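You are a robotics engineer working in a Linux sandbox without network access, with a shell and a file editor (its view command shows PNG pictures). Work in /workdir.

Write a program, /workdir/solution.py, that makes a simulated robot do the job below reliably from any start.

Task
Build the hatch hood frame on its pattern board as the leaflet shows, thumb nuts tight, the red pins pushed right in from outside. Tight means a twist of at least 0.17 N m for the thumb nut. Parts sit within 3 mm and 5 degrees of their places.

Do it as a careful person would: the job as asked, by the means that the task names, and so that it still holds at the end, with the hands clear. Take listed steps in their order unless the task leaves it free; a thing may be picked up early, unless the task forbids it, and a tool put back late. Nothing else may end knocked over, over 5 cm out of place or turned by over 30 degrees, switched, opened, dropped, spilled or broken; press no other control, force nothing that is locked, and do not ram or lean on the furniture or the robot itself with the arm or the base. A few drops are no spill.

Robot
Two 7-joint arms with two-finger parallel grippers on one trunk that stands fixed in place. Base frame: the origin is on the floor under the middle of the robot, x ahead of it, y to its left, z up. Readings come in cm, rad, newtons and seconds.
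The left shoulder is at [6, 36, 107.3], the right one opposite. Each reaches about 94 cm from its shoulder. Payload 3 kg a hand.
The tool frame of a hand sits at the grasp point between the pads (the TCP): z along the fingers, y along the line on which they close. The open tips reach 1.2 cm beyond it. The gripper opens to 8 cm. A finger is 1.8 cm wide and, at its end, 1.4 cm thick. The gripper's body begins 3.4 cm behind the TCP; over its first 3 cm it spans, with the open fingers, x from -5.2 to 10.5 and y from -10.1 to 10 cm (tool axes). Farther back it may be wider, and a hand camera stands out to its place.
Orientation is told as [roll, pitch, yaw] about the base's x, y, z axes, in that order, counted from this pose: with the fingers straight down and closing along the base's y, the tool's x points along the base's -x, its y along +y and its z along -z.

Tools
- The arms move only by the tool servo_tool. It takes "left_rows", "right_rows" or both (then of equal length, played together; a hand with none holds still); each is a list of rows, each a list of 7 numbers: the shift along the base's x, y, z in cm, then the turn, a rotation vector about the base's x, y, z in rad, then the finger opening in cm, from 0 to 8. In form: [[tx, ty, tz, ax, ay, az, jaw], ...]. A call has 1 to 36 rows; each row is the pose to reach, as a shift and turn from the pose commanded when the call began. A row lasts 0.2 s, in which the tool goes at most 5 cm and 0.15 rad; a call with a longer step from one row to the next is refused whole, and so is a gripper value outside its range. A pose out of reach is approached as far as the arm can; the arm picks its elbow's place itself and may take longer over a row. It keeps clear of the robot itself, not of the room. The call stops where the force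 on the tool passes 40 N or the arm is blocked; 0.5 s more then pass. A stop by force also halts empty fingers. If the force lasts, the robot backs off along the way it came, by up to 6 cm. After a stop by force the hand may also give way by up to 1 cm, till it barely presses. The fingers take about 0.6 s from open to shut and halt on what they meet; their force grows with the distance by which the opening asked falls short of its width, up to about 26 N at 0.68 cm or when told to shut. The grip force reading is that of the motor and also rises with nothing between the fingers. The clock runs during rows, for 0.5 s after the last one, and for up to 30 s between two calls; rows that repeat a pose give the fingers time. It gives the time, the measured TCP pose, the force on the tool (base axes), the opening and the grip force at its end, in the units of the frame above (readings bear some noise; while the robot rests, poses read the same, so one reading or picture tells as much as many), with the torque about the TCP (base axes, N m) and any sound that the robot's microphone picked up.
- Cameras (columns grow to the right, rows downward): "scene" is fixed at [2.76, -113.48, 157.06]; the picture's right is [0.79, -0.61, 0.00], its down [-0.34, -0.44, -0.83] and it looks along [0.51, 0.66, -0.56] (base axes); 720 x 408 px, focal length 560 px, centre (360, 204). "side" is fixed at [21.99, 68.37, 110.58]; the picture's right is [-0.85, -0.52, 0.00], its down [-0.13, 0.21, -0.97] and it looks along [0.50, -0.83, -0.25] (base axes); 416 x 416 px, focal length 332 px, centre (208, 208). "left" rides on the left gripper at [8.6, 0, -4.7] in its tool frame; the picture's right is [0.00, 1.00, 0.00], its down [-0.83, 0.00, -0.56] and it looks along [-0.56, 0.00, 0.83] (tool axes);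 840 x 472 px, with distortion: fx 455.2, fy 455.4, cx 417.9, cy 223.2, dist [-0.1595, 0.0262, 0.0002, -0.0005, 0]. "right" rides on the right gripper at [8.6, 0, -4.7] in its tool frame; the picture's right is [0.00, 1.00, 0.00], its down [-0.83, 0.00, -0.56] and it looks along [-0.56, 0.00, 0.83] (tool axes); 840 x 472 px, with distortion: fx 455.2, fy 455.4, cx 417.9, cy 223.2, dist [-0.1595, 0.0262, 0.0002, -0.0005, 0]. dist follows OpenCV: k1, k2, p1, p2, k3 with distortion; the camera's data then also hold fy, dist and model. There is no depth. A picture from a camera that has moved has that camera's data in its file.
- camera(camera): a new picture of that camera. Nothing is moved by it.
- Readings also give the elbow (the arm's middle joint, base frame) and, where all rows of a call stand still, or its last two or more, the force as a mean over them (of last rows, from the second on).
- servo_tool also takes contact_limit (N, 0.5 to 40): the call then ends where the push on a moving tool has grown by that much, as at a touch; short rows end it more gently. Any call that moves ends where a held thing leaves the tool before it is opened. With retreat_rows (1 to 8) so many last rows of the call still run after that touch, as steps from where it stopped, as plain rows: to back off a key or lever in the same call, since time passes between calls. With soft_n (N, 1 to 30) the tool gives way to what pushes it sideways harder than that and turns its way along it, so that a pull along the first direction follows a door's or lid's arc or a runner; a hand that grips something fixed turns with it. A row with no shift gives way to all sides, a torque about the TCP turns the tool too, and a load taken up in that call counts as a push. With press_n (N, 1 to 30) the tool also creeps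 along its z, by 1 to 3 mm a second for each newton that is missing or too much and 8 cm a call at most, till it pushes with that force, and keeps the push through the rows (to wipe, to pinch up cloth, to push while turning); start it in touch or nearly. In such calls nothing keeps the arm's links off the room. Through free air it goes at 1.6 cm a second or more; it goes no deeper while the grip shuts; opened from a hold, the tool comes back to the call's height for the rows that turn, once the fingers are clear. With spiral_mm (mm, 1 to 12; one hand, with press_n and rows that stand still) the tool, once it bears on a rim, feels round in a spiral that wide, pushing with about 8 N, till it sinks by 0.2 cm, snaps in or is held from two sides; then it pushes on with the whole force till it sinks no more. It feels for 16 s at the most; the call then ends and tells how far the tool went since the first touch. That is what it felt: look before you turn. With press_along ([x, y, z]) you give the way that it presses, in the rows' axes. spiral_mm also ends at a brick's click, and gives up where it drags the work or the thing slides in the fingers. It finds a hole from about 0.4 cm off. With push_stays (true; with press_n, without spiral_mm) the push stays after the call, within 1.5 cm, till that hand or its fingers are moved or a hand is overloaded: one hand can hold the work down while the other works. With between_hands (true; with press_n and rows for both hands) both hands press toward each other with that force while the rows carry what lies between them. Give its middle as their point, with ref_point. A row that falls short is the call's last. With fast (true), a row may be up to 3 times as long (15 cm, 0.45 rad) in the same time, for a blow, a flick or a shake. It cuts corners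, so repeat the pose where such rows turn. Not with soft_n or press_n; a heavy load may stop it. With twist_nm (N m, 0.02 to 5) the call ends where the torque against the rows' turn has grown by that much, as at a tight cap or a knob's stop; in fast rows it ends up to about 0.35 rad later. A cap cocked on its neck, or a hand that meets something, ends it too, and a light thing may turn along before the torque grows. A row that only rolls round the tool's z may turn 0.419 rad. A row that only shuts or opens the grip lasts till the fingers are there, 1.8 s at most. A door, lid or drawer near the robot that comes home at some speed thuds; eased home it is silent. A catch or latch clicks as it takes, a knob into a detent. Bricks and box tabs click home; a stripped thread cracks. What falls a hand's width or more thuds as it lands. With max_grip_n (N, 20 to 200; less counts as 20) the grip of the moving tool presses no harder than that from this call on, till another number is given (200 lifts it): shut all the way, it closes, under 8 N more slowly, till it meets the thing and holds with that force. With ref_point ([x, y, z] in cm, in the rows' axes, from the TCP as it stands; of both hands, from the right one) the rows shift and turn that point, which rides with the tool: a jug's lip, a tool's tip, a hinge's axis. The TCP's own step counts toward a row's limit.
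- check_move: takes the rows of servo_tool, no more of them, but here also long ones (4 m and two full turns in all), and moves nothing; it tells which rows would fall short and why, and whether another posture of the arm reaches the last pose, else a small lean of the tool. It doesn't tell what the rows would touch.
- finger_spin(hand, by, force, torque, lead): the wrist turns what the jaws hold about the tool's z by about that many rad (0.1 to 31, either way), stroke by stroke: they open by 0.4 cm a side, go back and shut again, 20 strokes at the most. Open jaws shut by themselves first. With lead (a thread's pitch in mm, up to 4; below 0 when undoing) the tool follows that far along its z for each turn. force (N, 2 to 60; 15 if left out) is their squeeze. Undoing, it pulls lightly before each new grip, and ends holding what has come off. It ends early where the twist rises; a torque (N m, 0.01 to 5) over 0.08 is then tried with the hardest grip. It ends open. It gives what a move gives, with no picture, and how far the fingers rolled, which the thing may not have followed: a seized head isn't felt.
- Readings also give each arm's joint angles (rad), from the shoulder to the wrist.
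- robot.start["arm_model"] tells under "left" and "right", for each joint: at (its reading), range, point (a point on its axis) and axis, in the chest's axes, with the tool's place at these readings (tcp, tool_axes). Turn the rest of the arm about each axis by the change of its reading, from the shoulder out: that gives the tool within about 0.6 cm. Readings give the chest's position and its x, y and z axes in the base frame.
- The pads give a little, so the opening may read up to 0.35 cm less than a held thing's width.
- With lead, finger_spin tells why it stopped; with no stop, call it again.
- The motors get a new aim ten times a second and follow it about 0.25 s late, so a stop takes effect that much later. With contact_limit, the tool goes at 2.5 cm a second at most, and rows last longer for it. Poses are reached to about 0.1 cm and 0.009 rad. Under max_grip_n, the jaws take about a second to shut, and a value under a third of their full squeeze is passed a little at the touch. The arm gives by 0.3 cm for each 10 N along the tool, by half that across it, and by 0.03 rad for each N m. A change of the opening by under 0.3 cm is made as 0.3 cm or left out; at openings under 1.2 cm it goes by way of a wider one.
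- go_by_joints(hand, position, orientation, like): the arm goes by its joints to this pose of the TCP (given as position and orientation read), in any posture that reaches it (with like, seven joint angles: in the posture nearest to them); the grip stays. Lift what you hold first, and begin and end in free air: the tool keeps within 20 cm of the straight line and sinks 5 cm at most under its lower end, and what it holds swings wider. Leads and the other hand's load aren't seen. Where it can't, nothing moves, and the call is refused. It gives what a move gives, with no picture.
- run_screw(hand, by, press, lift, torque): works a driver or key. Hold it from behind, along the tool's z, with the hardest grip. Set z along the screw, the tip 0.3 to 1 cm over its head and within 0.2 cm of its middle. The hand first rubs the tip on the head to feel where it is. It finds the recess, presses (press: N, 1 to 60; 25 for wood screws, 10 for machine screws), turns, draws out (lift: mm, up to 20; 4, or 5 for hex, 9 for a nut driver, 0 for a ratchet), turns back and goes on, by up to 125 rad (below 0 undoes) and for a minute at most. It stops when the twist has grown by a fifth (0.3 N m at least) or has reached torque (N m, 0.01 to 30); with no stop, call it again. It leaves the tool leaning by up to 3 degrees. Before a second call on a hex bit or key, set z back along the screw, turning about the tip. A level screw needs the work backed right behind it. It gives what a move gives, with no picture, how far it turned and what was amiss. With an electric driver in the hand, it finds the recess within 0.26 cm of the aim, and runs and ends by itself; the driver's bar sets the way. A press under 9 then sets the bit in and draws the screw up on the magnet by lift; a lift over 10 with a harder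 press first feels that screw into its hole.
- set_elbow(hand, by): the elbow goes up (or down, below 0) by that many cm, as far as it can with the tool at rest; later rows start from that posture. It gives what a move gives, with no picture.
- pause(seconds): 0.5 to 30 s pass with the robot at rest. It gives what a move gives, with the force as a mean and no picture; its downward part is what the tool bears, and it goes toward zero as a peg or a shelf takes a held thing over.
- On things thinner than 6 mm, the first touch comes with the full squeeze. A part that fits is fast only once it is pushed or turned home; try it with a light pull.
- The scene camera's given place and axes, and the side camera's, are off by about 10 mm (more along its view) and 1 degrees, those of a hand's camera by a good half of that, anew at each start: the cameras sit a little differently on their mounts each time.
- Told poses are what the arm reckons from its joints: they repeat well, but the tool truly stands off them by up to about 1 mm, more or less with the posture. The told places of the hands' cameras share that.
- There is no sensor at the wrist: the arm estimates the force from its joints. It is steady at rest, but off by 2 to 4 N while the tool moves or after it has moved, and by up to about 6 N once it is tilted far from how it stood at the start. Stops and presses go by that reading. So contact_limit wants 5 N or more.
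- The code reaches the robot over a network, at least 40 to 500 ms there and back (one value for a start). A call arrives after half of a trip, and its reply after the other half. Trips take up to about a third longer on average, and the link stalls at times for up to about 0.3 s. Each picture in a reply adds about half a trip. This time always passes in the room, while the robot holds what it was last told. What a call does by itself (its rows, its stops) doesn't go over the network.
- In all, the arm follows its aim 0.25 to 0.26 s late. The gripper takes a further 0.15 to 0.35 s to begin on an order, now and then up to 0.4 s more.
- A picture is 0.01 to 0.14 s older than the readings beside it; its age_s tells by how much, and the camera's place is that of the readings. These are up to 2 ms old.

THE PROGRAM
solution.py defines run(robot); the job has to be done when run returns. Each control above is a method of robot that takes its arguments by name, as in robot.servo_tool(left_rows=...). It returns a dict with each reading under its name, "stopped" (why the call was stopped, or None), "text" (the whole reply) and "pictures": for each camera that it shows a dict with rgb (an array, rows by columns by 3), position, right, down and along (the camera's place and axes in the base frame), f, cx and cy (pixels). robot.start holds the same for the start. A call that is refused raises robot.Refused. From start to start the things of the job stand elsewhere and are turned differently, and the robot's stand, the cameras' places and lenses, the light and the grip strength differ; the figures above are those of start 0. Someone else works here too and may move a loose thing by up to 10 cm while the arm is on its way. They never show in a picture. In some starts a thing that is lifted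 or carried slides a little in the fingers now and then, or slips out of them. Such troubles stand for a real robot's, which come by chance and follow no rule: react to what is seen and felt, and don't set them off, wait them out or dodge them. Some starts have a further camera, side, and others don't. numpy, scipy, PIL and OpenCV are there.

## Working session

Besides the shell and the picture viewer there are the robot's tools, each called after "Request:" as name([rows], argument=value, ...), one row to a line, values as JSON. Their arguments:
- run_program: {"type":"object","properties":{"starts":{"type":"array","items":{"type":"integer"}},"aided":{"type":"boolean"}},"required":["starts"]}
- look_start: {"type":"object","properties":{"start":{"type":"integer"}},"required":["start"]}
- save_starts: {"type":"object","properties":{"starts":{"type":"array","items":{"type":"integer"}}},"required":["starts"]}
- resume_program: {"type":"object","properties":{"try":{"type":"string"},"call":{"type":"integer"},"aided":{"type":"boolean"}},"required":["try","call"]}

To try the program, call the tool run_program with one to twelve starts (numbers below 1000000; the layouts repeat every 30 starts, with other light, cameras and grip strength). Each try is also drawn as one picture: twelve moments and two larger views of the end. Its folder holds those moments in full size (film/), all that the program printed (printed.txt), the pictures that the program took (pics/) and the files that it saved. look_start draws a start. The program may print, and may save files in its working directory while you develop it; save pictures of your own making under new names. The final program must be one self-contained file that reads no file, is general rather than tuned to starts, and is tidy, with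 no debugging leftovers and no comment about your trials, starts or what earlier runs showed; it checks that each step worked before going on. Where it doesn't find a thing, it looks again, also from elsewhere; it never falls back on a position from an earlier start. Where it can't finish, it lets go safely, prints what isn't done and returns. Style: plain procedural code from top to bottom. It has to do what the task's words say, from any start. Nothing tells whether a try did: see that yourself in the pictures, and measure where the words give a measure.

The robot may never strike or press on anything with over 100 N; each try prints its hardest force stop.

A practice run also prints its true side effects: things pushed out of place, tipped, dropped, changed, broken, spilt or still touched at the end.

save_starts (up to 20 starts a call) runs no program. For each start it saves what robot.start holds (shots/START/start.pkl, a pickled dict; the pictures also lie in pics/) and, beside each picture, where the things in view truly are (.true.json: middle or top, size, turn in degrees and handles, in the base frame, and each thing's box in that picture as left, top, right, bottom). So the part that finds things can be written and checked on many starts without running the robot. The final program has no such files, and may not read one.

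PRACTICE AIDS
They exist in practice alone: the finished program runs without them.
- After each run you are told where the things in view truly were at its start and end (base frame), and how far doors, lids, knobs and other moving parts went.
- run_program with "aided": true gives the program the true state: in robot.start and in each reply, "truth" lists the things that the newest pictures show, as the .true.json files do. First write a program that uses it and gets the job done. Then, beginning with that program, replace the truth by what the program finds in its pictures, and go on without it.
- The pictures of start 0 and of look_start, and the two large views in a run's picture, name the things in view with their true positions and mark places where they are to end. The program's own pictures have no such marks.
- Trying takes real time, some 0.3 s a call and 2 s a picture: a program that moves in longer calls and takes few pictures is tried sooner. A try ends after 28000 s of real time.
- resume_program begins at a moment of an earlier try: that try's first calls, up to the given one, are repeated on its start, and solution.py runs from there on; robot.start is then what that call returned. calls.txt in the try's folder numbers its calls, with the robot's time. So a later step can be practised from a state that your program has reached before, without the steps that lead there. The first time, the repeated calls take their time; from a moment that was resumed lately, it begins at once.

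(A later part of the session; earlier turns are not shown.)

```bash
cd /workdir && cat -n src/8_handling.py
```

```text
     1	
     2	
     3	# ---------------------------------------------------------------- taking and fitting parts
     4	
     5	def measure(part, views, axes, spread, wide_spread):
     6	    """Refines the pose of a part, if the views show it there. A pose farther off has to fit clearly better."""
     7	    kind, blockers = part["kind"], solids_near(part["pose"], part)
     8	    near, far = (fit_pose(SHAPES[kind], views, part["pose"], s, blockers, axes) for s in (spread, wide_spread))
     9	    pose, quality, count = far if far[1] > near[1] + (0.06 if far[2] > 0.5 * near[2] else 0.3) and far[2] > 30 else near
    10	    note("measure", kind, quality, count, p6(inv(part["pose"]) @ pose), "near %.2f far %.2f" % (near[1], far[1]), "colour %.2f" % colour_share(kind, views, pose, blockers))
    11	    if quality < LEAST_QUALITY[kind] or count < 20:
    12	        return False
    13	    part["pose"] = pose
    14	    return True
    15	
    16	
    17	def sees_resting(part, hand, grip):
    18	    """Measures a loose part from the hand that is about to take it, or has just let it go."""
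    19	    kind, pose = part["kind"], part["pose"]
    20	    spread = resting_spread(kind) if tilt_of(pose) < 0.01 else np.array([0.2, 0.2, 0.1, *[0.1 / RADII[kind]] * 3])
    21	    seen = measure(part, [look(hand)], level_axes(pose, (pose @ grip["pose"])[:3, 3]), spread, spread * (4, 4, 1, 1, 1, 4))
    22	    part["pose"] = rested(kind, part["pose"])
    23	    return seen
    24	
    25	
    26	def misfit(part, pose):
    27	    """The shift and turn that take a part to the pose, without the turn about its own axis that a round part is free to have."""
    28	    shift, free = pose[:3, 3] - part["pose"][:3, 3], {"nut": 2, "pin": 0}.get(part["kind"])
    29	    return shift, turn_between(part["pose"], pose) if free is None else cross(part["pose"][:3, free], pose[:3, free])
    30	
    31	
    32	def sits_at(part, pose, slack=1.0):
    33	    shift, turn = misfit(part, pose)
    34	    return np.abs(shift).max() < 0.25 * slack and norm(turn) < 0.07 * slack
    35	
    36	
    37	def holding(hand, grip):
    38	    width = float(reading(hand, "finger_gap"))
    39	    return width > 0.3 if grip["use"] in ("drag", "pluck") else -0.45 < width - grip["width"] < 0.3
    40	
    41	
    42	def let_go(hand, grip):
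    43	    """Opens the fingers and draws them back."""
    44	    part, rig["held"][hand] = rig["held"][hand], None
    45	    if part:
    46	        part["pose"] = tool(hand) @ part["in_hand"]
    47	    set_fingers(hand, grip["opening"])
    48	    move(hand, backed_off(tool(hand)), step=1.5)
    49	
    50	
    51	def feel_toward(hand, target, force, step=0.5):
    52	    """Moves until the hand meets something that pushes back, and eases off. Returns how far it stayed short of the target."""
    53	    start, length, reached = tool(hand), max(distance(tool(hand), target), 0.01), 0.0
    54	    while True:
    55	        stopped = move(hand, target, step=step, contact_limit=force)
    56	        before, reached = reached, (read_pose(hand) - start)[:3, 3] @ unit((target - start)[:3, 3])
    57	        there = between_poses(start, target, reached / length)
    58	        rig["pose"][hand] = there if stopped else target
    59	        note("feel", bool(stopped), length - reached, reading(hand, "wrist_force"))
    60	        if not stopped or reached < before + 0.1:
    61	            break
    62	    if not stopped and length - reached > 0.2:
    63	        move(hand, there)
    64	    return length - reached
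    65	
    66	
    67	def take(part, hand, grip):
    68	    """Grips a part where it is seen to be, and lifts it unless it is to slide."""
    69	    kind, expected = part["kind"], part["pose"] @ grip["pose"]
    70	    rig["opening"][hand] = grip["opening"]
    71	    travel(hand, backed_off(expected))
    72	    if not sees_resting(part, hand, grip):
    73	        raise Trouble(f"the {kind} is not where it was")
    74	    target = part["pose"] @ grip["pose"]
    75	    if distance(target, expected) > 0.5 and strain(hand, target, grip["opening"], obstacles(hand), part["way"]) == np.inf:
    76	        raise Trouble(f"the {kind} has moved")
    77	    move(hand, backed_off(target, 3.5))
    78	    if feel_toward(hand, target, 12, 1.0) > 0.3:
    79	        move(hand, backed_off(target))
    80	        raise Trouble(f"something is in the way to the {kind}")
    81	    set_fingers(hand, 0.0, max_grip_n=200)
    82	    note("shut", reading(hand, "finger_gap"), reading(hand, "grasp_force"), reading(hand, "wrist_force"))
    83	    if not holding(hand, grip):
    84	        let_go(hand, grip)
    85	        raise Trouble(f"the fingers missed the {kind}")
    86	    way, rig["held"][hand] = part["way"], part
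    87	    part.update(in_hand=inv(grip["pose"]), grip=grip, taken_from=part["pose"], way=LIFTS.get(kind, 2.3) * Z)
    88	    if grip["use"] not in SLIDING and (move(hand, shifted(target, way), step=1.0) or not holding(hand, grip)):
    89	        raise Trouble(f"the {kind} did not come up")
    90	
    91	
    92	def put_down(part, hand, grip, pose):
    93	    """Slides or carries the held part to a resting place. If it has turned in the fingers, being set down may turn it back."""
    94	    kind, target = part["kind"], pose @ inv(part["in_hand"])
    95	    if grip["use"] in SLIDING:
    96	        feel_toward(hand, target, 15)
    97	    else:
    98	        if not reachable(hand, target) or room(hand, target, grip["opening"], clouds(part)) < -0.1:
    99	            target = pose @ grip["pose"]
   100	        sag = max(0.0, lowest(solids_of(kind, pose)) - lowest(solids_of(kind, target @ part["in_hand"])))
   101	        travel(hand, shifted(target, part["way"] + sag * Z))
   102	        tips = lowest(robot_solids(hand, target, grip["opening"])[:6]) - lowest(solids_of(kind, pose))
   103	        feel_toward(hand, shifted(target, -np.clip(tips - 0.1, 0, 0.2) * Z), 8)
   104	    let_go(hand, grip)
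   105	
   106	
   107	def empty(hand):
   108	    """Puts back what a hand still holds after a mishap, or failing that lowers it till it touches and lets go."""
   109	    part = rig["held"][hand]
   110	    if part and holding(hand, part["grip"]) and part["grip"]["use"] not in SLIDING:
   111	        try:
   112	            park(OTHER[hand])
   113	            put_down(part, hand, part["grip"], part["taken_from"])
   114	        except Trouble as trouble:
   115	            print(f"The {part['kind']} can't be put back: {trouble}.")
   116	    if rig["held"][hand]:
   117	        if reading(hand, "finger_gap") > 0.3:
   118	            height = lowest(solids_of(part["kind"], tool(hand) @ part["in_hand"])) - bench["top"]
   119	            feel_toward(hand, shifted(tool(hand), -height * Z), 8, 1.0)
   120	        let_go(hand, part["grip"])
   121	
   122	
   123	def sees_held(part, hand, grip, afresh):
   124	    """Finds where the held part is against the assembly, by the hand's own camera, by that of the other hand, or by both."""
   125	    kind, viewer = part["kind"], OTHER[hand] if grip["use"] == "watched" else hand
   126	    catch_up(hand)
   127	    part["pose"], views = tool(hand) @ part["in_hand"], []
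   128	    for _ in range(2 if afresh and viewer != hand else 0):
   129	        spots = transform(part["pose"], MATING_SPOTS[kind])
   130	        views += filter(None, [observe(viewer, spots, (16, 22, 28, 34, 40), views, -0.3, part)])
   131	    views = views or [look(viewer)]
   132	    if kind == "mount" and viewer != hand:
   133	        views.append(look(hand))
   134	    views = [anchor(view, part["pose"][:3, 3]) for view in views]
   135	    size = 0.2 if afresh else 0.07
   136	    spread = [size] * 3 + ([size / 12] * 3 if kind == "bow" else [0.02, 0.04, 0.02])
   137	    wide_spread = [0.5, size, 0.5, spread[3], 0.12, spread[5]]
   138	    seen = holding(hand, grip) and measure(part, views, inv(part["in_hand"]), spread, wide_spread)
   139	    part["in_hand"] = inv(tool(hand)) @ part["pose"]
   140	    return seen
   141	
   142	
   143	def measure_held(part, hand, grip, afresh):
   144	    if not sees_held(part, hand, grip, afresh) and not sees_held(part, hand, grip, True):
   145	        raise Trouble(f"the {part['kind']} has slipped")
   146	
   147	
   148	def align(part, hand, grip, target, way):
   149	    """Corrects and looks until the held part is at the target. Each correction ends along the way in, which takes up the arm's play."""
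   150	    extent = {"pad": STUD_X, "batten": 11, "bow": STUD_Y}.get(part["kind"], 3)
   151	    for attempt in range(6):
   152	        shift, turn = misfit(part, target)
   153	        note("align", shift, turn)
   154	        if norm(cross(shift, unit(way))) + extent * abs(turn @ unit(way)) < 0.05 + 0.01 * attempt and norm(turn) < 0.02 and norm(shift) < 0.15:
   155	            return
   156	        gain = 1.0 if attempt < 2 or norm(shift) > 0.2 else 0.6
   157	        aim = shifted(turned(tool(hand), gain * turn, part["pose"][:3, 3]), gain * shift)
   158	        if not reachable(hand, shifted(aim, -way), -0.4) or room(hand, shifted(aim, -way), grip["width"], clouds(part)) < -0.35:
   159	            raise Trouble(f"the {part['kind']} can't be fitted as it is held")
   160	        crowded = room(hand, shifted(aim, -way), grip["width"], obstacles(hand, part)) < -1.5
   161	        if crowded:
   162	            park(OTHER[hand])
   163	        move(hand, shifted(aim, 0.4 * unit(way)), aim, step=0.6)
   164	        measure_held(part, hand, grip, crowded)
   165	
   166	
   167	def lean_in(hand, bow, out):
   168	    """Starts a bow in its forks with one foot first, and sweeps that foot outward till it leans on the wall of its fork.
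   169	
   170	    From there the other foot finds its fork even if the two stand a little too near together.
   171	    """
   172	    start, feet = tool(hand), bow["pose"][:3, 3]
   173	    for tilt, aside, down in ((0.035, -0.25, 0.0), (0.0, 0.45, 0.92), (0.0, 0.05, 1.35)):
   174	        if move(hand, shifted(turned(start, tilt * cross(Z, out), feet), aside * out - down * Z), step=0.08, contact_limit=10):
   175	            break
   176	
   177	
   178	def push_home(part, hand, goal, attempt):
   179	    """Pushes the held part in, and feels round for the hole in later attempts. Returns how far it stayed short."""
   180	    kind, inward = part["kind"], -unit(goal["way"])
   181	    start, (shift, turn) = tool(hand), misfit(part, goal["pose"])
   182	    bottom = shifted(turned(start, turn / 2, part["pose"][:3, 3]), shift + 0.15 * inward)
   183	    if kind == "bow" and attempt:
   184	        lean_in(hand, part, (-1) ** attempt * goal["pose"][:3, 1])
   185	    left = feel_toward(hand, bottom, 10, 0.4) - 0.15
   186	    if 0.3 < left < (1.4 if kind == "bow" else 9 * attempt):
   187	        play(hand, [tool(hand)] * 3, press_n=10, spiral_mm=3, press_along=inward.tolist())
   188	        rig["pose"][hand] = read_pose(hand)
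   189	        left = (shift - (tool(hand) - start)[:3, 3]) @ inward
   190	        note("spiral", left)
   191	    if kind == "pin" and left < 1.5:
   192	        left = feel_toward(hand, shifted(tool(hand), (left + 1.0) * inward), 30, 0.2) - 1.0
   193	    note("pushed", left)
   194	    return left
   195	
   196	
   197	def fit_in(part, hand, grip, goal):
   198	    """Takes the held part to its goal, puts it in and lets go."""
   199	    kind, way = part["kind"], goal["way"]
   200	    hover = shifted(goal["pose"], way)
   201	    if "aside" in goal:
   202	        travel(hand, within_reach(hand, shifted(hover, goal["aside"]) @ inv(part["in_hand"])))
   203	        measure_held(part, hand, grip, True)
   204	    travel(hand, within_reach(hand, shifted(hover, 1.5 * Z) @ inv(part["in_hand"])))
   205	    measure_held(part, hand, grip, True)
   206	    for attempt in range(5):
   207	        align(part, hand, grip, hover, way)
   208	        start = tool(hand)
   209	        left = push_home(part, hand, goal, attempt)
   210	        if not holding(hand, grip):
   211	            raise Trouble(f"the {kind} has slipped")
   212	        if left < 0.3 and (not sees_held(part, hand, grip, False) or sits_at(part, goal["pose"], 2 if kind in ("nut", "pin") else 1.2)):
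   213	            note("seated", *misfit(part, goal["pose"]))
   214	            let_go(hand, grip)
   215	            return
   216	        note("not seated", left, *misfit(part, goal["pose"]))
   217	        move(hand, shifted(tool(hand), (start - tool(hand))[:3, 3] @ unit(way) * unit(way)), step=0.6)
   218	        measure_held(part, hand, grip, True)
   219	    raise Trouble(f"the {kind} did not go in")
   220	
   221	
   222	# ---------------------------------------------------------------- thumb nuts
   223	
   224	TIGHT, NUT_OPENING = 0.17, 3.1
   225	
   226	
   227	def strokes(nut):
   228	    """The longest clockwise sweep round the nut that a hand can make, leaning no more than it has to. Returns the hand and its poses."""
   229	    points = clouds(nut)
   230	    options = []
   231	    for hand, pitch in itertools.product(HANDS, (0, 0.25, -0.25, 0.35, -0.35, 0.45, -0.45)):
   232	        sweep = []
   233	        for yaw in np.arange(2 * pi, -2 * pi, -0.13):
   234	            pose = rigid(nut["pose"][:3, 3]) @ grip((0, 0, 2.35), 0, "fit", yaw, pitch, tips=False)["pose"]
   235	            if reachable(hand, pose, 0.3) and abs(posture(hand, pose)[1][2, 1]) < 0.45 and room(hand, pose, NUT_OPENING, points) > 0.05:
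   236	                sweep = sweep[-23 if pitch else -36:] + [pose]
   237	                options.append((len(sweep) * (1 if pitch else 2) - 8 * abs(pitch) - 0.05 * posture(hand, pose)[2], hand, sweep))
   238	            else:
   239	                sweep = []
   240	    _, hand, sweep = max(options, key=lambda option: option[0], default=(0, None, []))
   241	    if len(sweep) < 6:
   242	        raise Trouble("there is no room to turn the nut")
   243	    return hand, sweep
   244	
   245	
   246	def swing(hand, poses):
   247	    """Turns the hand round a nut through the poses, and faster where it only has to roll."""
   248	    upright = poses[0][2, 2] < -0.999
   249	    if play(hand, poses[::3] + poses[-1:] * 2, fast=True) if upright else play(hand, poses):
   250	        set_fingers(hand, NUT_OPENING)
   251	        move(hand, backed_off(tool(hand)))
   252	        raise Trouble("the hand was stopped while it turned the nut")
   253	
   254	
   255	def stroke(hand, poses, probing):
   256	    """Grips the nut, turns it and lets go. Returns the gaps and twists that were read near the end, or all along if probing."""
   257	    gaps, twists = [set_fingers(hand, 0.0, max_grip_n=30)], []
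   258	    for phase in np.split(np.array(poses), np.arange(2 if probing else len(poses) - 4, len(poses), 2)):
   259	        swing(hand, list(phase))
   260	        gaps.append(float(reading(hand, "finger_gap")))
   261	        twists.append(float(reading(hand, "ft_torque")[2]))
   262	    note("stroke", gaps, twists, reading(hand, "wrist_force"), reading(hand, "grasp_force"))
   263	    set_fingers(hand, NUT_OPENING)
   264	    return gaps, twists
   265	
   266	
   267	def tighten(nut):
   268	    """Turns a nut till the grip slips over its lobes, which takes about twice the twist asked for. Returns the hand.
   269	
   270	    The twist is checked against what the arm felt while the nut ran free.
   271	    """
   272	    hand, sweep = strokes(nut)
   273	    note("strokes", hand, len(sweep), *yaw_and_lean(hand, sweep[0]), *yaw_and_lean(hand, sweep[-1]))
   274	    middle, slips, free, hardest = len(sweep) // 2, 0, [0.0], -np.inf
   275	    park(OTHER[hand])
   276	    rig["opening"][hand] = NUT_OPENING
   277	    travel(hand, backed_off(sweep[middle]))
   278	    drift = anchor(look(hand), nut["pose"][:3, 3])["drift"]
   279	    sweep = [shifted(pose, drift) for pose in sweep]
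   280	    if feel_toward(hand, sweep[middle], 12, 1.0) > 0.3:
   281	        move(hand, backed_off(sweep[middle]))
   282	        raise Trouble("the fingers did not get round the nut")
   283	    poses, probing = sweep[:middle + 1], False
   284	    for _ in range(int(60 / (0.13 * len(sweep))) + 10):
   285	        swing(hand, poses[::-1])
   286	        poses = sweep[:12] if probing else sweep
   287	        gaps, twists = stroke(hand, poses, probing)
   288	        slips += any(later > earlier + 0.05 for earlier, later in itertools.combinations(gaps, 2))
   289	        probing = slips > 0 or np.ptp(gaps) > 0.08
   290	        if slips:
   291	            hardest = max(hardest, *twists)
   292	        elif not probing:
   293	            free += twists
   294	        if slips >= 2 and hardest - np.median(free) >= TIGHT:
   295	            move(hand, backed_off(tool(hand)))
   296	            return hand
   297	    move(hand, backed_off(tool(hand)))
   298	    raise Trouble("the nut did not come tight")
```

```bash
cd /workdir && cat -n src/9_job.py; cat devkit.py; cat exp/full.py
```

```text
     1	
     2	
     3	# ---------------------------------------------------------------- the job
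     4	
     5	PLACES = [(1, 1), (1, -1), (-1, 1), (-1, -1)]
     6	STEPS = ([("pad", 0, -1), ("pad", 0, 1)] + [(kind, *place) for kind in ("mount", "nut") for place in PLACES]
     7	         + [("bow", 1, 0), ("bow", -1, 0)] + [("pin", *place) for place in PLACES] + [("batten", 0, sy) for sy in (1, 0, -1)])
     8	
     9	
    10	def built(kind, near):
    11	    """The built part of this kind that is nearest to a place on the board."""
    12	    return min((thing for thing in things if thing["kind"] == kind and thing["built"]),
    13	               key=lambda thing: norm(thing["pose"][:3, 3] - transform(bench["board"], near)))
    14	
    15	
    16	def fork_of(pose):
    17	    return transform(pose, (FORK_OFFSET, 0, PLATE_THICKNESS))
    18	
    19	
    20	def mount_pose(sx, sy, leeway):
    21	    """A mount's pose that shares the misfit between the stud and the pad's peg.
    22	
    23	    As far as the leeway allows, its fork is a bow's width from the one opposite.
    24	    """
    25	    stud = (sx * STUD_X, sy * STUD_Y, PAD_THICKNESS)
    26	    on_stud = bench["board"] @ flat(*stud, (sx < 0) * pi)
    27	    peg = min(transform(inv(on_stud) @ built("pad", stud)["pose"], [(s * 8.3, 0, PAD_THICKNESS) for s in SIGNS]) - 2.5 * X, key=norm)
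    28	    forks = [fork_of(inv(on_stud) @ thing["pose"]) for thing in things if thing["kind"] == "mount" and thing["built"]]
    29	    fork = np.clip(sum(y - 2 * STUD_Y * np.sign(y) for x, y, _ in forks if x > 0 and abs(y) > STUD_Y), -leeway, leeway)
    30	    share = 2.5 / FORK_OFFSET
    31	    hole = (peg[1] - share * fork) / (2 - share)
    32	    return on_stud @ flat(peg[0] / 2, hole, 0, (fork - hole) / FORK_OFFSET)
    33	
    34	
    35	def goals_for(kind, sx, sy):
    36	    """The poses in which a part may fill its place, by the parts that it sits on, and the way out from there."""
    37	    board, stud = bench["board"], (sx * STUD_X, sy * STUD_Y, PAD_THICKNESS)
    38	    if kind == "pad":
    39	        return [{"pose": board @ flat(0, sy * STUD_Y, 0, yaw), "way": 3.5 * Z, "aside": (0, -4.5 * sy, 1.5)} for yaw in (0, pi)]
    40	    if kind == "mount":
    41	        return [{"pose": mount_pose(sx, sy, 0.06), "way": 2.3 * Z}]
    42	    if kind == "nut":
    43	        return [{"pose": board @ rigid(stud) @ rigid(1.3 * Z), "way": 1.0 * Z}]
    44	    if kind == "bow":
    45	        left, right = (fork_of(built("mount", (sx * STUD_X, s * STUD_Y, 0))["pose"]) for s in SIGNS)
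    46	        return [{"pose": frame((left + right) / 2, Z, s * (left - right)), "way": 3.3 * Z} for s in SIGNS]
    47	    if kind == "pin":
    48	        side = sx * sy
    49	        pose = built("mount", stud)["pose"] @ flat(FORK_OFFSET, side * FORK_HALF_WIDTH, PIN_HEIGHT, -side * pi / 2)
    50	        return [{"pose": pose @ rigid(turn=roll * X), "way": -2.9 * pose[:3, 0]} for roll in np.arange(-7, 8) / 10]
    51	    pegs = []
    52	    for s in SIGNS:
    53	        bow = built("bow", (s * 11, 0, 0))["pose"]
    54	        x, y, _ = transform(bow, (0, sy * PEG_SPACING * np.sign(bow[:3, 1] @ board[:3, 1]), BOW_HEIGHT + 1))
    55	        pegs.append(np.array([x, y, board[2, 3] + PAD_THICKNESS + PLATE_THICKNESS + BOW_HEIGHT + 1]))
    56	    return [{"pose": frame(np.mean(pegs, 0), Z, s * cross(Z, pegs[0] - pegs[1])), "way": 2 * Z} for s in SIGNS]
    57	
    58	
    59	def best_move(moves):
    60	    """The cheapest move for which there is a way, or None."""
    61	    return next((option[1:] for option in sorted(moves, key=lambda option: option[0])[:25] if has_way(*option[1:])), None)
    62	
    63	
    64	def choose(parts, goals):
    65	    """The next move: straight to a goal, else to a resting place, else to right a fallen part. The hand's own camera comes first."""
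    66	    for uses, relay in itertools.product((["fit"], ["fit", "watched"]), (False, True)):
    67	        if choice := best_move([option for part in parts for option in plan(part, goals, uses, resting_places(part) if relay else ())]):
    68	            return choice
    69	    fallen = [part for part in parts if tilt_of(part["pose"]) > 0.01]
    70	    return (best_move([option for part in fallen for option in plan_righting(part, righting_grips(part["kind"]))])
    71	            or best_move([option for part in fallen if part["kind"] == "bow" for option in plan_propping(part)]))
    72	
    73	
    74	def next_move(loose, handled, goals):
    75	    """A part that has been handled is kept to, as it may lie in the way.
    76	
    77	    With no move left, failed ones are tried again, or room is made, or a part is got out of its corner.
    78	    """
    79	    if choice := choose([part for part in loose if part is handled], goals) or choose(loose, goals):
    80	        return choice
    81	    if len(failures) > 2:
    82	        del failures[:-2]
    83	        return next_move(loose, handled, goals)
    84	    cornered = [part for part in loose if part is handled or is_cornered(part)]
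    85	    crowded = [*(cornered or loose), {"kind": loose[0]["kind"], "pose": goals[0]["pose"]}]
    86	    choice = best_move([option for part in crowded for option in plan_clearing(part)])
    87	    for planner in (plan_plucking, plan_pushing) if len(failures) < 2 else (plan_pushing, plan_plucking):
    88	        choice = choice or best_move([option for part in cornered for option in planner(part)])
    89	    return choice
    90	
    91	
    92	def check_built(part, viewer, pose):
    93	    """Measures a part that has been let go, and counts it as built if it sits at the pose."""
    94	    kind, about, views = part["kind"], pose[:3, 3], [look(viewer)]
    95	    if kind == "bow":
    96	        park(OTHER[viewer])
    97	        spots = transform(pose, [(0, s * 9, z) for s in SIGNS for z in (3, 16)])
    98	        views += filter(None, [observe(viewer, spots, (25, 31, 37), views, 0.3, part)])
    99	    if kind in ("nut", "pin"):
   100	        part["pose"] = pose
   101	    spread = np.array([0.1, 0.1, 0.05, 0.03 if kind == "pin" else 0.005, 0.005, 0.02])
   102	    seen = measure(part, [anchor(view, about) for view in views], np.eye(4), spread, spread * (4, 4, 10, 6, 6, 3))
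   103	    note("built", kind, seen, *misfit(part, pose))
   104	    show_truth(kind)
   105	    if not seen or not sits_at(part, pose):
   106	        raise Trouble(f"the {kind} does not sit right")
   107	    if kind in ("pad", "mount"):
   108	        offset = inv(pose) @ part["pose"]
   109	        part["pose"] = pose @ flat(*offset[:2, 3], 0, yaw_of(offset))
   110	    elif kind != "bow":
   111	        part["pose"] = pose
   112	    part["built"] = True
   113	
   114	
   115	def true_up(sx, sy):
   116	    """Sets a mount right by its fork before it is clamped, unless the fork stands well enough for the bow. The second of a pair has to match the first."""
   117	    mount, tolerance = built("mount", (sx * STUD_X, sy * STUD_Y, 0)), 0.13 if sy > 0 else 0.055
   118	    pose = mount_pose(sx, sy, 0.0 if sy > 0 else 0.2)
   119	    pairs = [(hand, k) for hand in HANDS for k, grip in enumerate(GRIPS["mount"]) if grip["use"] in ("fit", "watched")]
   120	    costs = usable_grips("mount", {"pose": pose, "way": 0.5 * Z}, pairs, clouds(mount))
   121	    if not costs:
   122	        raise Trouble("there is no room to take hold of the fork")
   123	    hand, k = min(costs, key=costs.get)
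   124	    grip, correction = GRIPS["mount"][k], np.zeros(3)
   125	    park(OTHER[hand])
   126	    rig["opening"][hand] = grip["opening"]
   127	    travel(hand, backed_off(pose @ grip["pose"]))
   128	    for attempt in range(6):
   129	        view = anchor(look(hand), pose[:3, 3], mount)
   130	        if not measure(mount, [view], rigid(FORK_OFFSET * X), [0.05, 0.08, 0, 0, 0, 0.02], [0.1, 0.3, 0, 0, 0, 0.06]):
   131	            raise Trouble("the mount was not seen")
   132	        error = (fork_of(pose) - fork_of(mount["pose"])) @ pose[:3, 1]
   133	        note("fork", sx, sy, hand, error, p6(inv(pose) @ mount["pose"]))
   134	        if abs(error) < tolerance:
   135	            return
   136	        correction += 0.7 * error * pose[:3, 1] if attempt else view["drift"]
   137	        if feel_toward(hand, shifted(pose @ grip["pose"], correction), 12, 1.0) < 0.3:
   138	            set_fingers(hand, 0.0, max_grip_n=200)
   139	        let_go(hand, grip)
   140	    raise Trouble("the fork does not stay where it is set")
   141	
   142	
   143	def finish(part, viewer, goal):
   144	    """Tightens a part that has been put in if it is a nut, and checks it."""
   145	    pose = goal["pose"]
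   146	    if part["kind"] == "nut":
   147	        pose = part["pose"] = shifted(pose, -0.8 * Z)
   148	        viewer = tighten(part)
   149	    check_built(part, viewer, pose)
   150	
   151	
   152	def carry_out(part, hand, grip, goal):
   153	    """Takes a part to its goal, or to a stop on the way there."""
   154	    part["hints"] = [part["pose"], goal["pose"]]
   155	    park(OTHER[hand])
   156	    take(part, hand, grip)
   157	    if "final" in goal:
   158	        fit_in(part, hand, grip, goal)
   159	        finish(part, OTHER[hand] if part["kind"] == "bow" else hand, goal)
   160	    else:
   161	        put_down(part, hand, grip, goal["pose"])
   162	        if grip["use"] in ("right", "pluck", "push") or not sees_resting(part, hand, grip):
   163	            failures.append((hand, part["taken_from"] @ grip["pose"]))
   164	            find_again(part)
   165	
   166	
   167	def recover(part, goal, may_stay):
   168	    """After a mishap, frees the hands and finds the part. If it is at its final place after all, it is finished there."""
   169	    for hand in HANDS:
   170	        empty(hand)
   171	    viewer = find_again(part)
   172	    (shift, turn), way = misfit(part, goal["pose"]), unit(goal["way"])
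   173	    if "final" in goal and norm(cross(shift, way)) < 0.45 and norm(turn) < 0.2 and -2.2 < shift @ way < 1.2:
   174	        if part["kind"] == "nut" or may_stay and abs(shift @ way) < 0.35:
   175	            finish(part, viewer, goal)
   176	        elif part["kind"] == "pin":
   177	            part.update(pose=shifted(goal["pose"], -(shift @ way) * way), way=goal["way"])
   178	
   179	
   180	def tolerate(action, *arguments):
   181	    """Does something without which the rest can still go on."""
   182	    try:
   183	        action(*arguments)
   184	    except Trouble as trouble:
   185	        print(f"Going on, although {trouble}.")
   186	        note("TROUBLE tolerated", trouble)
   187	
   188	
   189	def build(kind, sx, sy):
   190	    """Fills one place of the frame."""
   191	    loose = [thing for thing in things if thing["kind"] == kind and not thing["built"]]
   192	    goals, part, mishaps = [{**goal, "final": True} for goal in goals_for(kind, sx, sy)], None, 0
   193	    failures.clear()
   194	    for _ in range(20):
   195	        try:
   196	            if mishaps:
   197	                recover(part, target, mishaps == 1)
   198	                mishaps = 0
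   199	            elif choice := next_move(loose, part, goals):
   200	                part, hand, grip, target = choice
   201	                poses = [place["pose"] @ grip["pose"] for place in (part, target)]
   202	                if kind == "nut" and "final" in target:
   203	                    tolerate(true_up, sx, sy)
   204	                note("=====plan", kind, sx, sy, hand, grip["use"], p6(grip["pose"]), "from", p6(part["pose"]), "to", p6(target["pose"]), "final" in target)
   205	                carry_out(part, hand, grip, target)
   206	            else:
   207	                break
   208	        except Trouble as trouble:
   209	            print(f"Trying again, as {trouble}.")
   210	            note("TROUBLE", trouble)
   211	            show_truth(kind)
   212	            save_state("t%d" % rig["readings"]["time_s"])
   213	            if not mishaps:
   214	                failures.append((hand, min(poses, key=lambda pose: distance(pose, tool(hand)))))
   215	            mishaps += 1
   216	        if part["built"]:
   217	            return
   218	        if mishaps > 3:
   219	            break
   220	    raise Trouble(f"no way was found to fit a {kind}")
   221	
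   222	
   223	def withdraw():
   224	    """Sets down what is held and takes the hands clear."""
   225	    for action, hand in itertools.product((empty, park), HANDS):
   226	        tolerate(action, hand)
   227	
   228	
   229	def run(robot):
   230	    rig.update(robot=robot, readings=dict(robot.start), view={}, opening=dict.fromkeys(HANDS, 8.0),
   231	               held=dict.fromkeys(HANDS), camera_error=dict.fromkeys(HANDS, np.eye(4)),
   232	               bias=dict.fromkeys(HANDS, np.zeros(3)), camera_offsets={hand: [] for hand in HANDS}, trail=dict.fromkeys(HANDS, ()))
   233	    rig["pose"] = {hand: read_pose(hand) for hand in HANDS}
   234	    things.clear()
   235	    done = 0
   236	    try:
   237	        survey()
   238	        save_state("s0")
   239	        for step in STEPS:
   240	            build(*step)
   241	            done += 1
   242	            save_state("s%d" % done)
   243	        print("The frame is built.")
   244	    except Exception as error:
   245	        note("CRASH", __import__("traceback").format_exc())
   246	        save_state("crash")
   247	        left = [kind for kind, _, _ in STEPS[done:]]
   248	        print(f"Stopped, as {error}. Not fitted:", ", ".join(f"{left.count(kind)} x {kind}" for kind in dict.fromkeys(left)))
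   249	    if things:
   250	        withdraw()

# ======== development harness ========
import pickle as _pickle, time as _time, base64 as _b64, copy as _copy
np.set_printoptions(suppress=True,linewidth=200,precision=3)
def p6(T): return np.r_[T[:3,3],Rotation.from_matrix(T[:3,:3]).as_euler('xyz')]
_DEV={'pics':0,'fits':[],'base':0}
class Recorder:
    def __init__(s,robot): s._r=robot; s.start=robot.start; s.Refused=robot.Refused; s.log=[('start',{},s._slim(robot.start))]
    def _slim(s,r):
        r=dict(r); r['pictures']={k:{**v,'rgb':None} for k,v in r.get('pictures',{}).items()}; return r
    def __getattr__(s,name):
        f=getattr(s._r,name)
        def g(**kw):
            try: r=f(**kw)
            except s.Refused as e:
                s.log.append((name,kw,str(e))); raise
            if name=='camera': _DEV['pics']+=1
            s.log.append((name,kw,s._slim(r)))
            if r.get('stopped') or 'sound' in r.get('text','').lower() or 'hear' in r.get('text','').lower(): note('!!',name,(r.get('stopped') or '')[:110],[l[:120] for l in r.get('text','').split('\n') if 'sound' in l.lower() or 'hear' in l.lower()])
            return r
        return g
    def save(s):
        _pickle.dump(s.log,open('log.pkl','wb'))
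def note(*a):
    with open('notes.txt','a') as f:
        print('%4d %6.0f p%d'%(_DEV['base']+len(rig['robot'].log)-1,rig['readings']['time_s'],_DEV['pics']),*[round(x,3) if isinstance(x,float) else x for x in a],file=f)
def save_state(name):
    keep={k:v for k,v in rig.items() if k not in('robot','view')}
    keep['readings']={k:v for k,v in keep['readings'].items() if k not in('pictures','truth','text')}
    rig['robot'].save(); _pickle.dump((keep,things,bench,_DEV['base']+len(rig['robot'].log)-1),open(name+'.pkl','wb')); note('STATE',name)
def load_state(robot):
    keep,th,be,n=_pickle.loads(_b64.b64decode(_STATE)); rig.update(keep,robot=robot,view={}); things[:]=th; bench.update(be); _DEV['base']=n
    rig.setdefault('bias',dict.fromkeys(HANDS,np.zeros(3))); rig.setdefault('trail',dict.fromkeys(HANDS,()))
    if 'covered' not in bench:
        P=np.vstack([transform(t['pose'],CLOUDS[t['kind']]) for t in things])[:,:2]; bench['covered']=(P.min(0),P.max(0))
    for t in things:
        t.setdefault('hints',[])
        if t['kind']=='nut': t['way']=LIFTS['nut']*Z
        t.setdefault('way',(3.3 if t['kind'] in('pad','bow') else 2.3)*Z)
        if not t['built'] and t['kind'] in GRIPS: t['pose']=rested(t['kind'],t['pose'])
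    for h in HANDS: look(h)
def show_truth(kind):
    note('truth',*['%s/%s'%(t['centre'],t.get('yaw')) for t in rig['readings'].get('truth') or [] if t['name'].endswith(kind)])
_make_view=make_view
def make_view(p):
    v=_make_view(p); v['pic']=_DEV['pics']; return v
_fit_pose=fit_pose
def _keep(x):
    with open('fits.pkl','ab') as f: _pickle.dump(x,f)
def fit_pose(body,views,guess,spread,blockers=(),pivot=np.eye(4)):
    r=_fit_pose(body,views,guess,spread,blockers,pivot)
    if len(views)<=3:
        kind=[k for k in SHAPES if SHAPES[k] is body]
        _keep(dict(kind=kind[0] if kind else 'assembly',body=None if kind else {'edges':body['edges'].astype(np.float32),'solids':body['solids']},views=[{**v,'image':None} for v in views],guess=guess,spread=spread,blockers=list(blockers),pivot=pivot,result=r,call=_DEV['base']+len(rig['robot'].log)-1))
    return r
def dev_begin(robot):
    rig.update(robot=robot,readings=dict(robot.start),opening={h:8.0 for h in HANDS},held={h:None for h in HANDS},
               camera_error={h:np.eye(4) for h in HANDS},camera_offsets={h:[] for h in HANDS},view={},bias={h:np.zeros(3) for h in HANDS})
    rig['pose']={h:read_pose(h) for h in HANDS}
    for h in HANDS:
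        if h in robot.start.get('pictures',{}): view_from(h,robot.start['pictures'][h])
def run(robot):
    rec=Recorder(robot)
    try: dev_run(rec)
    except Exception as e:
        import traceback; note('CRASH',traceback.format_exc()); print('CRASH',repr(e)[:150]); save_state('crash')
    finally:
        import resource; rec.save(); note('cpu',{k:v for k,v in __import__('os').environ.items() if 'THREADS' in k},cv2.getNumThreads(),_time.process_time(),'MB',resource.getrusage(resource.RUSAGE_SELF).ru_maxrss//1024)
def dev_run(robot):
    real_run(robot)
```

```bash
cd /workdir && cat ed.py && cat lint.py | head -60 && grep -n '.\{121,\}' src/*.py | grep -v ' note(' | cut -d: -f1,2 | tr '\n' ' '
```

```text
def sub(f,a,b,n=1):
    f='/workdir/'+f; s=open(f).read(); assert a in s,(f,a); open(f,'w').write(s.replace(a,b,n))
def fn(f,name,new):
    """replace a top-level def"""
    import re
    f='/workdir/'+f; s=open(f).read(); m=re.search(r'(?ms)^def %s\(.*?(?=^\S|\Z)'%name,s.replace('\n\n\n','\n\n\n')); assert m,name
    old=m.group(0); tail=old[len(old.rstrip('\n')):]
    open(f,'w').write(s[:m.start()]+new.strip('\n')+tail+s[m.end():])
import ast,sys,builtins,symtable
src=open('solution.py').read(); tree=ast.parse(src)
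loads=[n.id for n in ast.walk(tree) if isinstance(n,ast.Name) and isinstance(n.ctx,ast.Load)]
top=set()
for n in tree.body:
    if isinstance(n,ast.FunctionDef) or isinstance(n,ast.ClassDef):
        if n.name in top: print('twice',n.name)
        top.add(n.name)
    elif isinstance(n,ast.Assign): top|={m.id for t in n.targets for m in ast.walk(t) if isinstance(m,ast.Name)}
    elif isinstance(n,(ast.Import,ast.ImportFrom)): top|={(a.asname or a.name) for a in n.names}
print('unused top',[t for t in top if t not in loads])
def walk(t):
    for s in t.get_symbols():
        if s.is_global() and s.is_referenced() and s.get_name() not in top and not hasattr(builtins,s.get_name()): print('undefined',t.get_name(),s.get_name())
    for c in t.get_children(): walk(c)
walk(symtable.symtable(src,'s','exec'))
for f in tree.body:
    if isinstance(f,ast.FunctionDef):
        L={n.id for n in ast.walk(f) if isinstance(n,ast.Name) and isinstance(n.ctx,ast.Load)}
        S={n.id for n in ast.walk(f) if isinstance(n,ast.Name) and isinstance(n.ctx,ast.Store)}|{a.arg for a in f.args.args}
        if S-L-{'_'}: print('unused local',f.name,S-L-{'_'})
        if S&top: print('shadows',f.name,S&top)
print('long',sum(len(l)>120 for l in src.splitlines()),'lines',len(src.splitlines()))
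src/1_shapes.py:273 src/1_shapes.py:282 src/2_vision.py:130 src/2_vision.py:215 src/2_vision.py:247 src/2_vision.py:275 src/3_arms.py:12 src/3_arms.py:13 src/3_arms.py:14 src/3_arms.py:15 src/3_arms.py:25 src/3_arms.py:73 src/3_arms.py:86 src/3_arms.py:104 src/4_moves.py:5 src/4_moves.py:35 src/4_moves.py:88 src/4_moves.py:115 src/4_moves.py:142 src/4_moves.py:168 src/4_moves.py:183 src/5_looking.py:35 src/5_looking.py:40 src/5_looking.py:72 src/5_looking.py:81 src/5_looking.py:89 src/5_looking.py:121 src/5_looking.py:122 src/5_looking.py:126 src/5_looking.py:185 src/5_looking.py:203 src/5_looking.py:206 src/5_looking.py:224 src/5_looking.py:297 src/6_planning.py:26 src/6_planning.py:31 src/6_planning.py:33 src/6_planning.py:36 src/6_planning.py:38 src/6_planning.py:39 src/6_planning.py:40 src/6_planning.py:41 src/6_planning.py:43 src/6_planning.py:45 src/6_planning.py:59 src/6_planning.py:64 src/6_planning.py:78 src/6_planning.py:84 src/6_planning.py:98 src/6_planning.py:99 src/6_planning.py:108 src/6_planning.py:116 src/6_planning.py:160 src/6_planning.py:163 src/6_planning.py:164 src/6_planning.py:203 src/6_planning.py:211 src/6_planning.py:217 src/6_planning.py:223 src/6_planning.py:233 src/6_planning.py:235 src/6_planning.py:242 src/6_planning.py:243 src/6_planning.py:253 src/6_planning.py:267 src/6_planning.py:268 src/6_planning.py:282 src/7_survey.py:6 src/7_survey.py:12 src/7_survey.py:26 src/7_survey.py:80 src/7_survey.py:147 src/8_handling.py:21 src/8_handling.py:27 src/8_handling.py:52 src/8_handling.py:75 src/8_handling.py:93 src/8_handling.py:124 src/8_handling.py:149 src/8_handling.py:154 src/8_handling.py:158 src/8_handling.py:168 src/8_handling.py:174 src/8_handling.py:212 src/8_handling.py:228 src/8_handling.py:235 src/8_handling.py:237 src/8_handling.py:256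 src/9_job.py:7 src/9_job.py:27 src/9_job.py:39 src/9_job.py:61 src/9_job.py:65 src/9_job.py:67 src/9_job.py:116 src/9_job.py:168 src/9_job.py:232 src/9_job.py:248 
```

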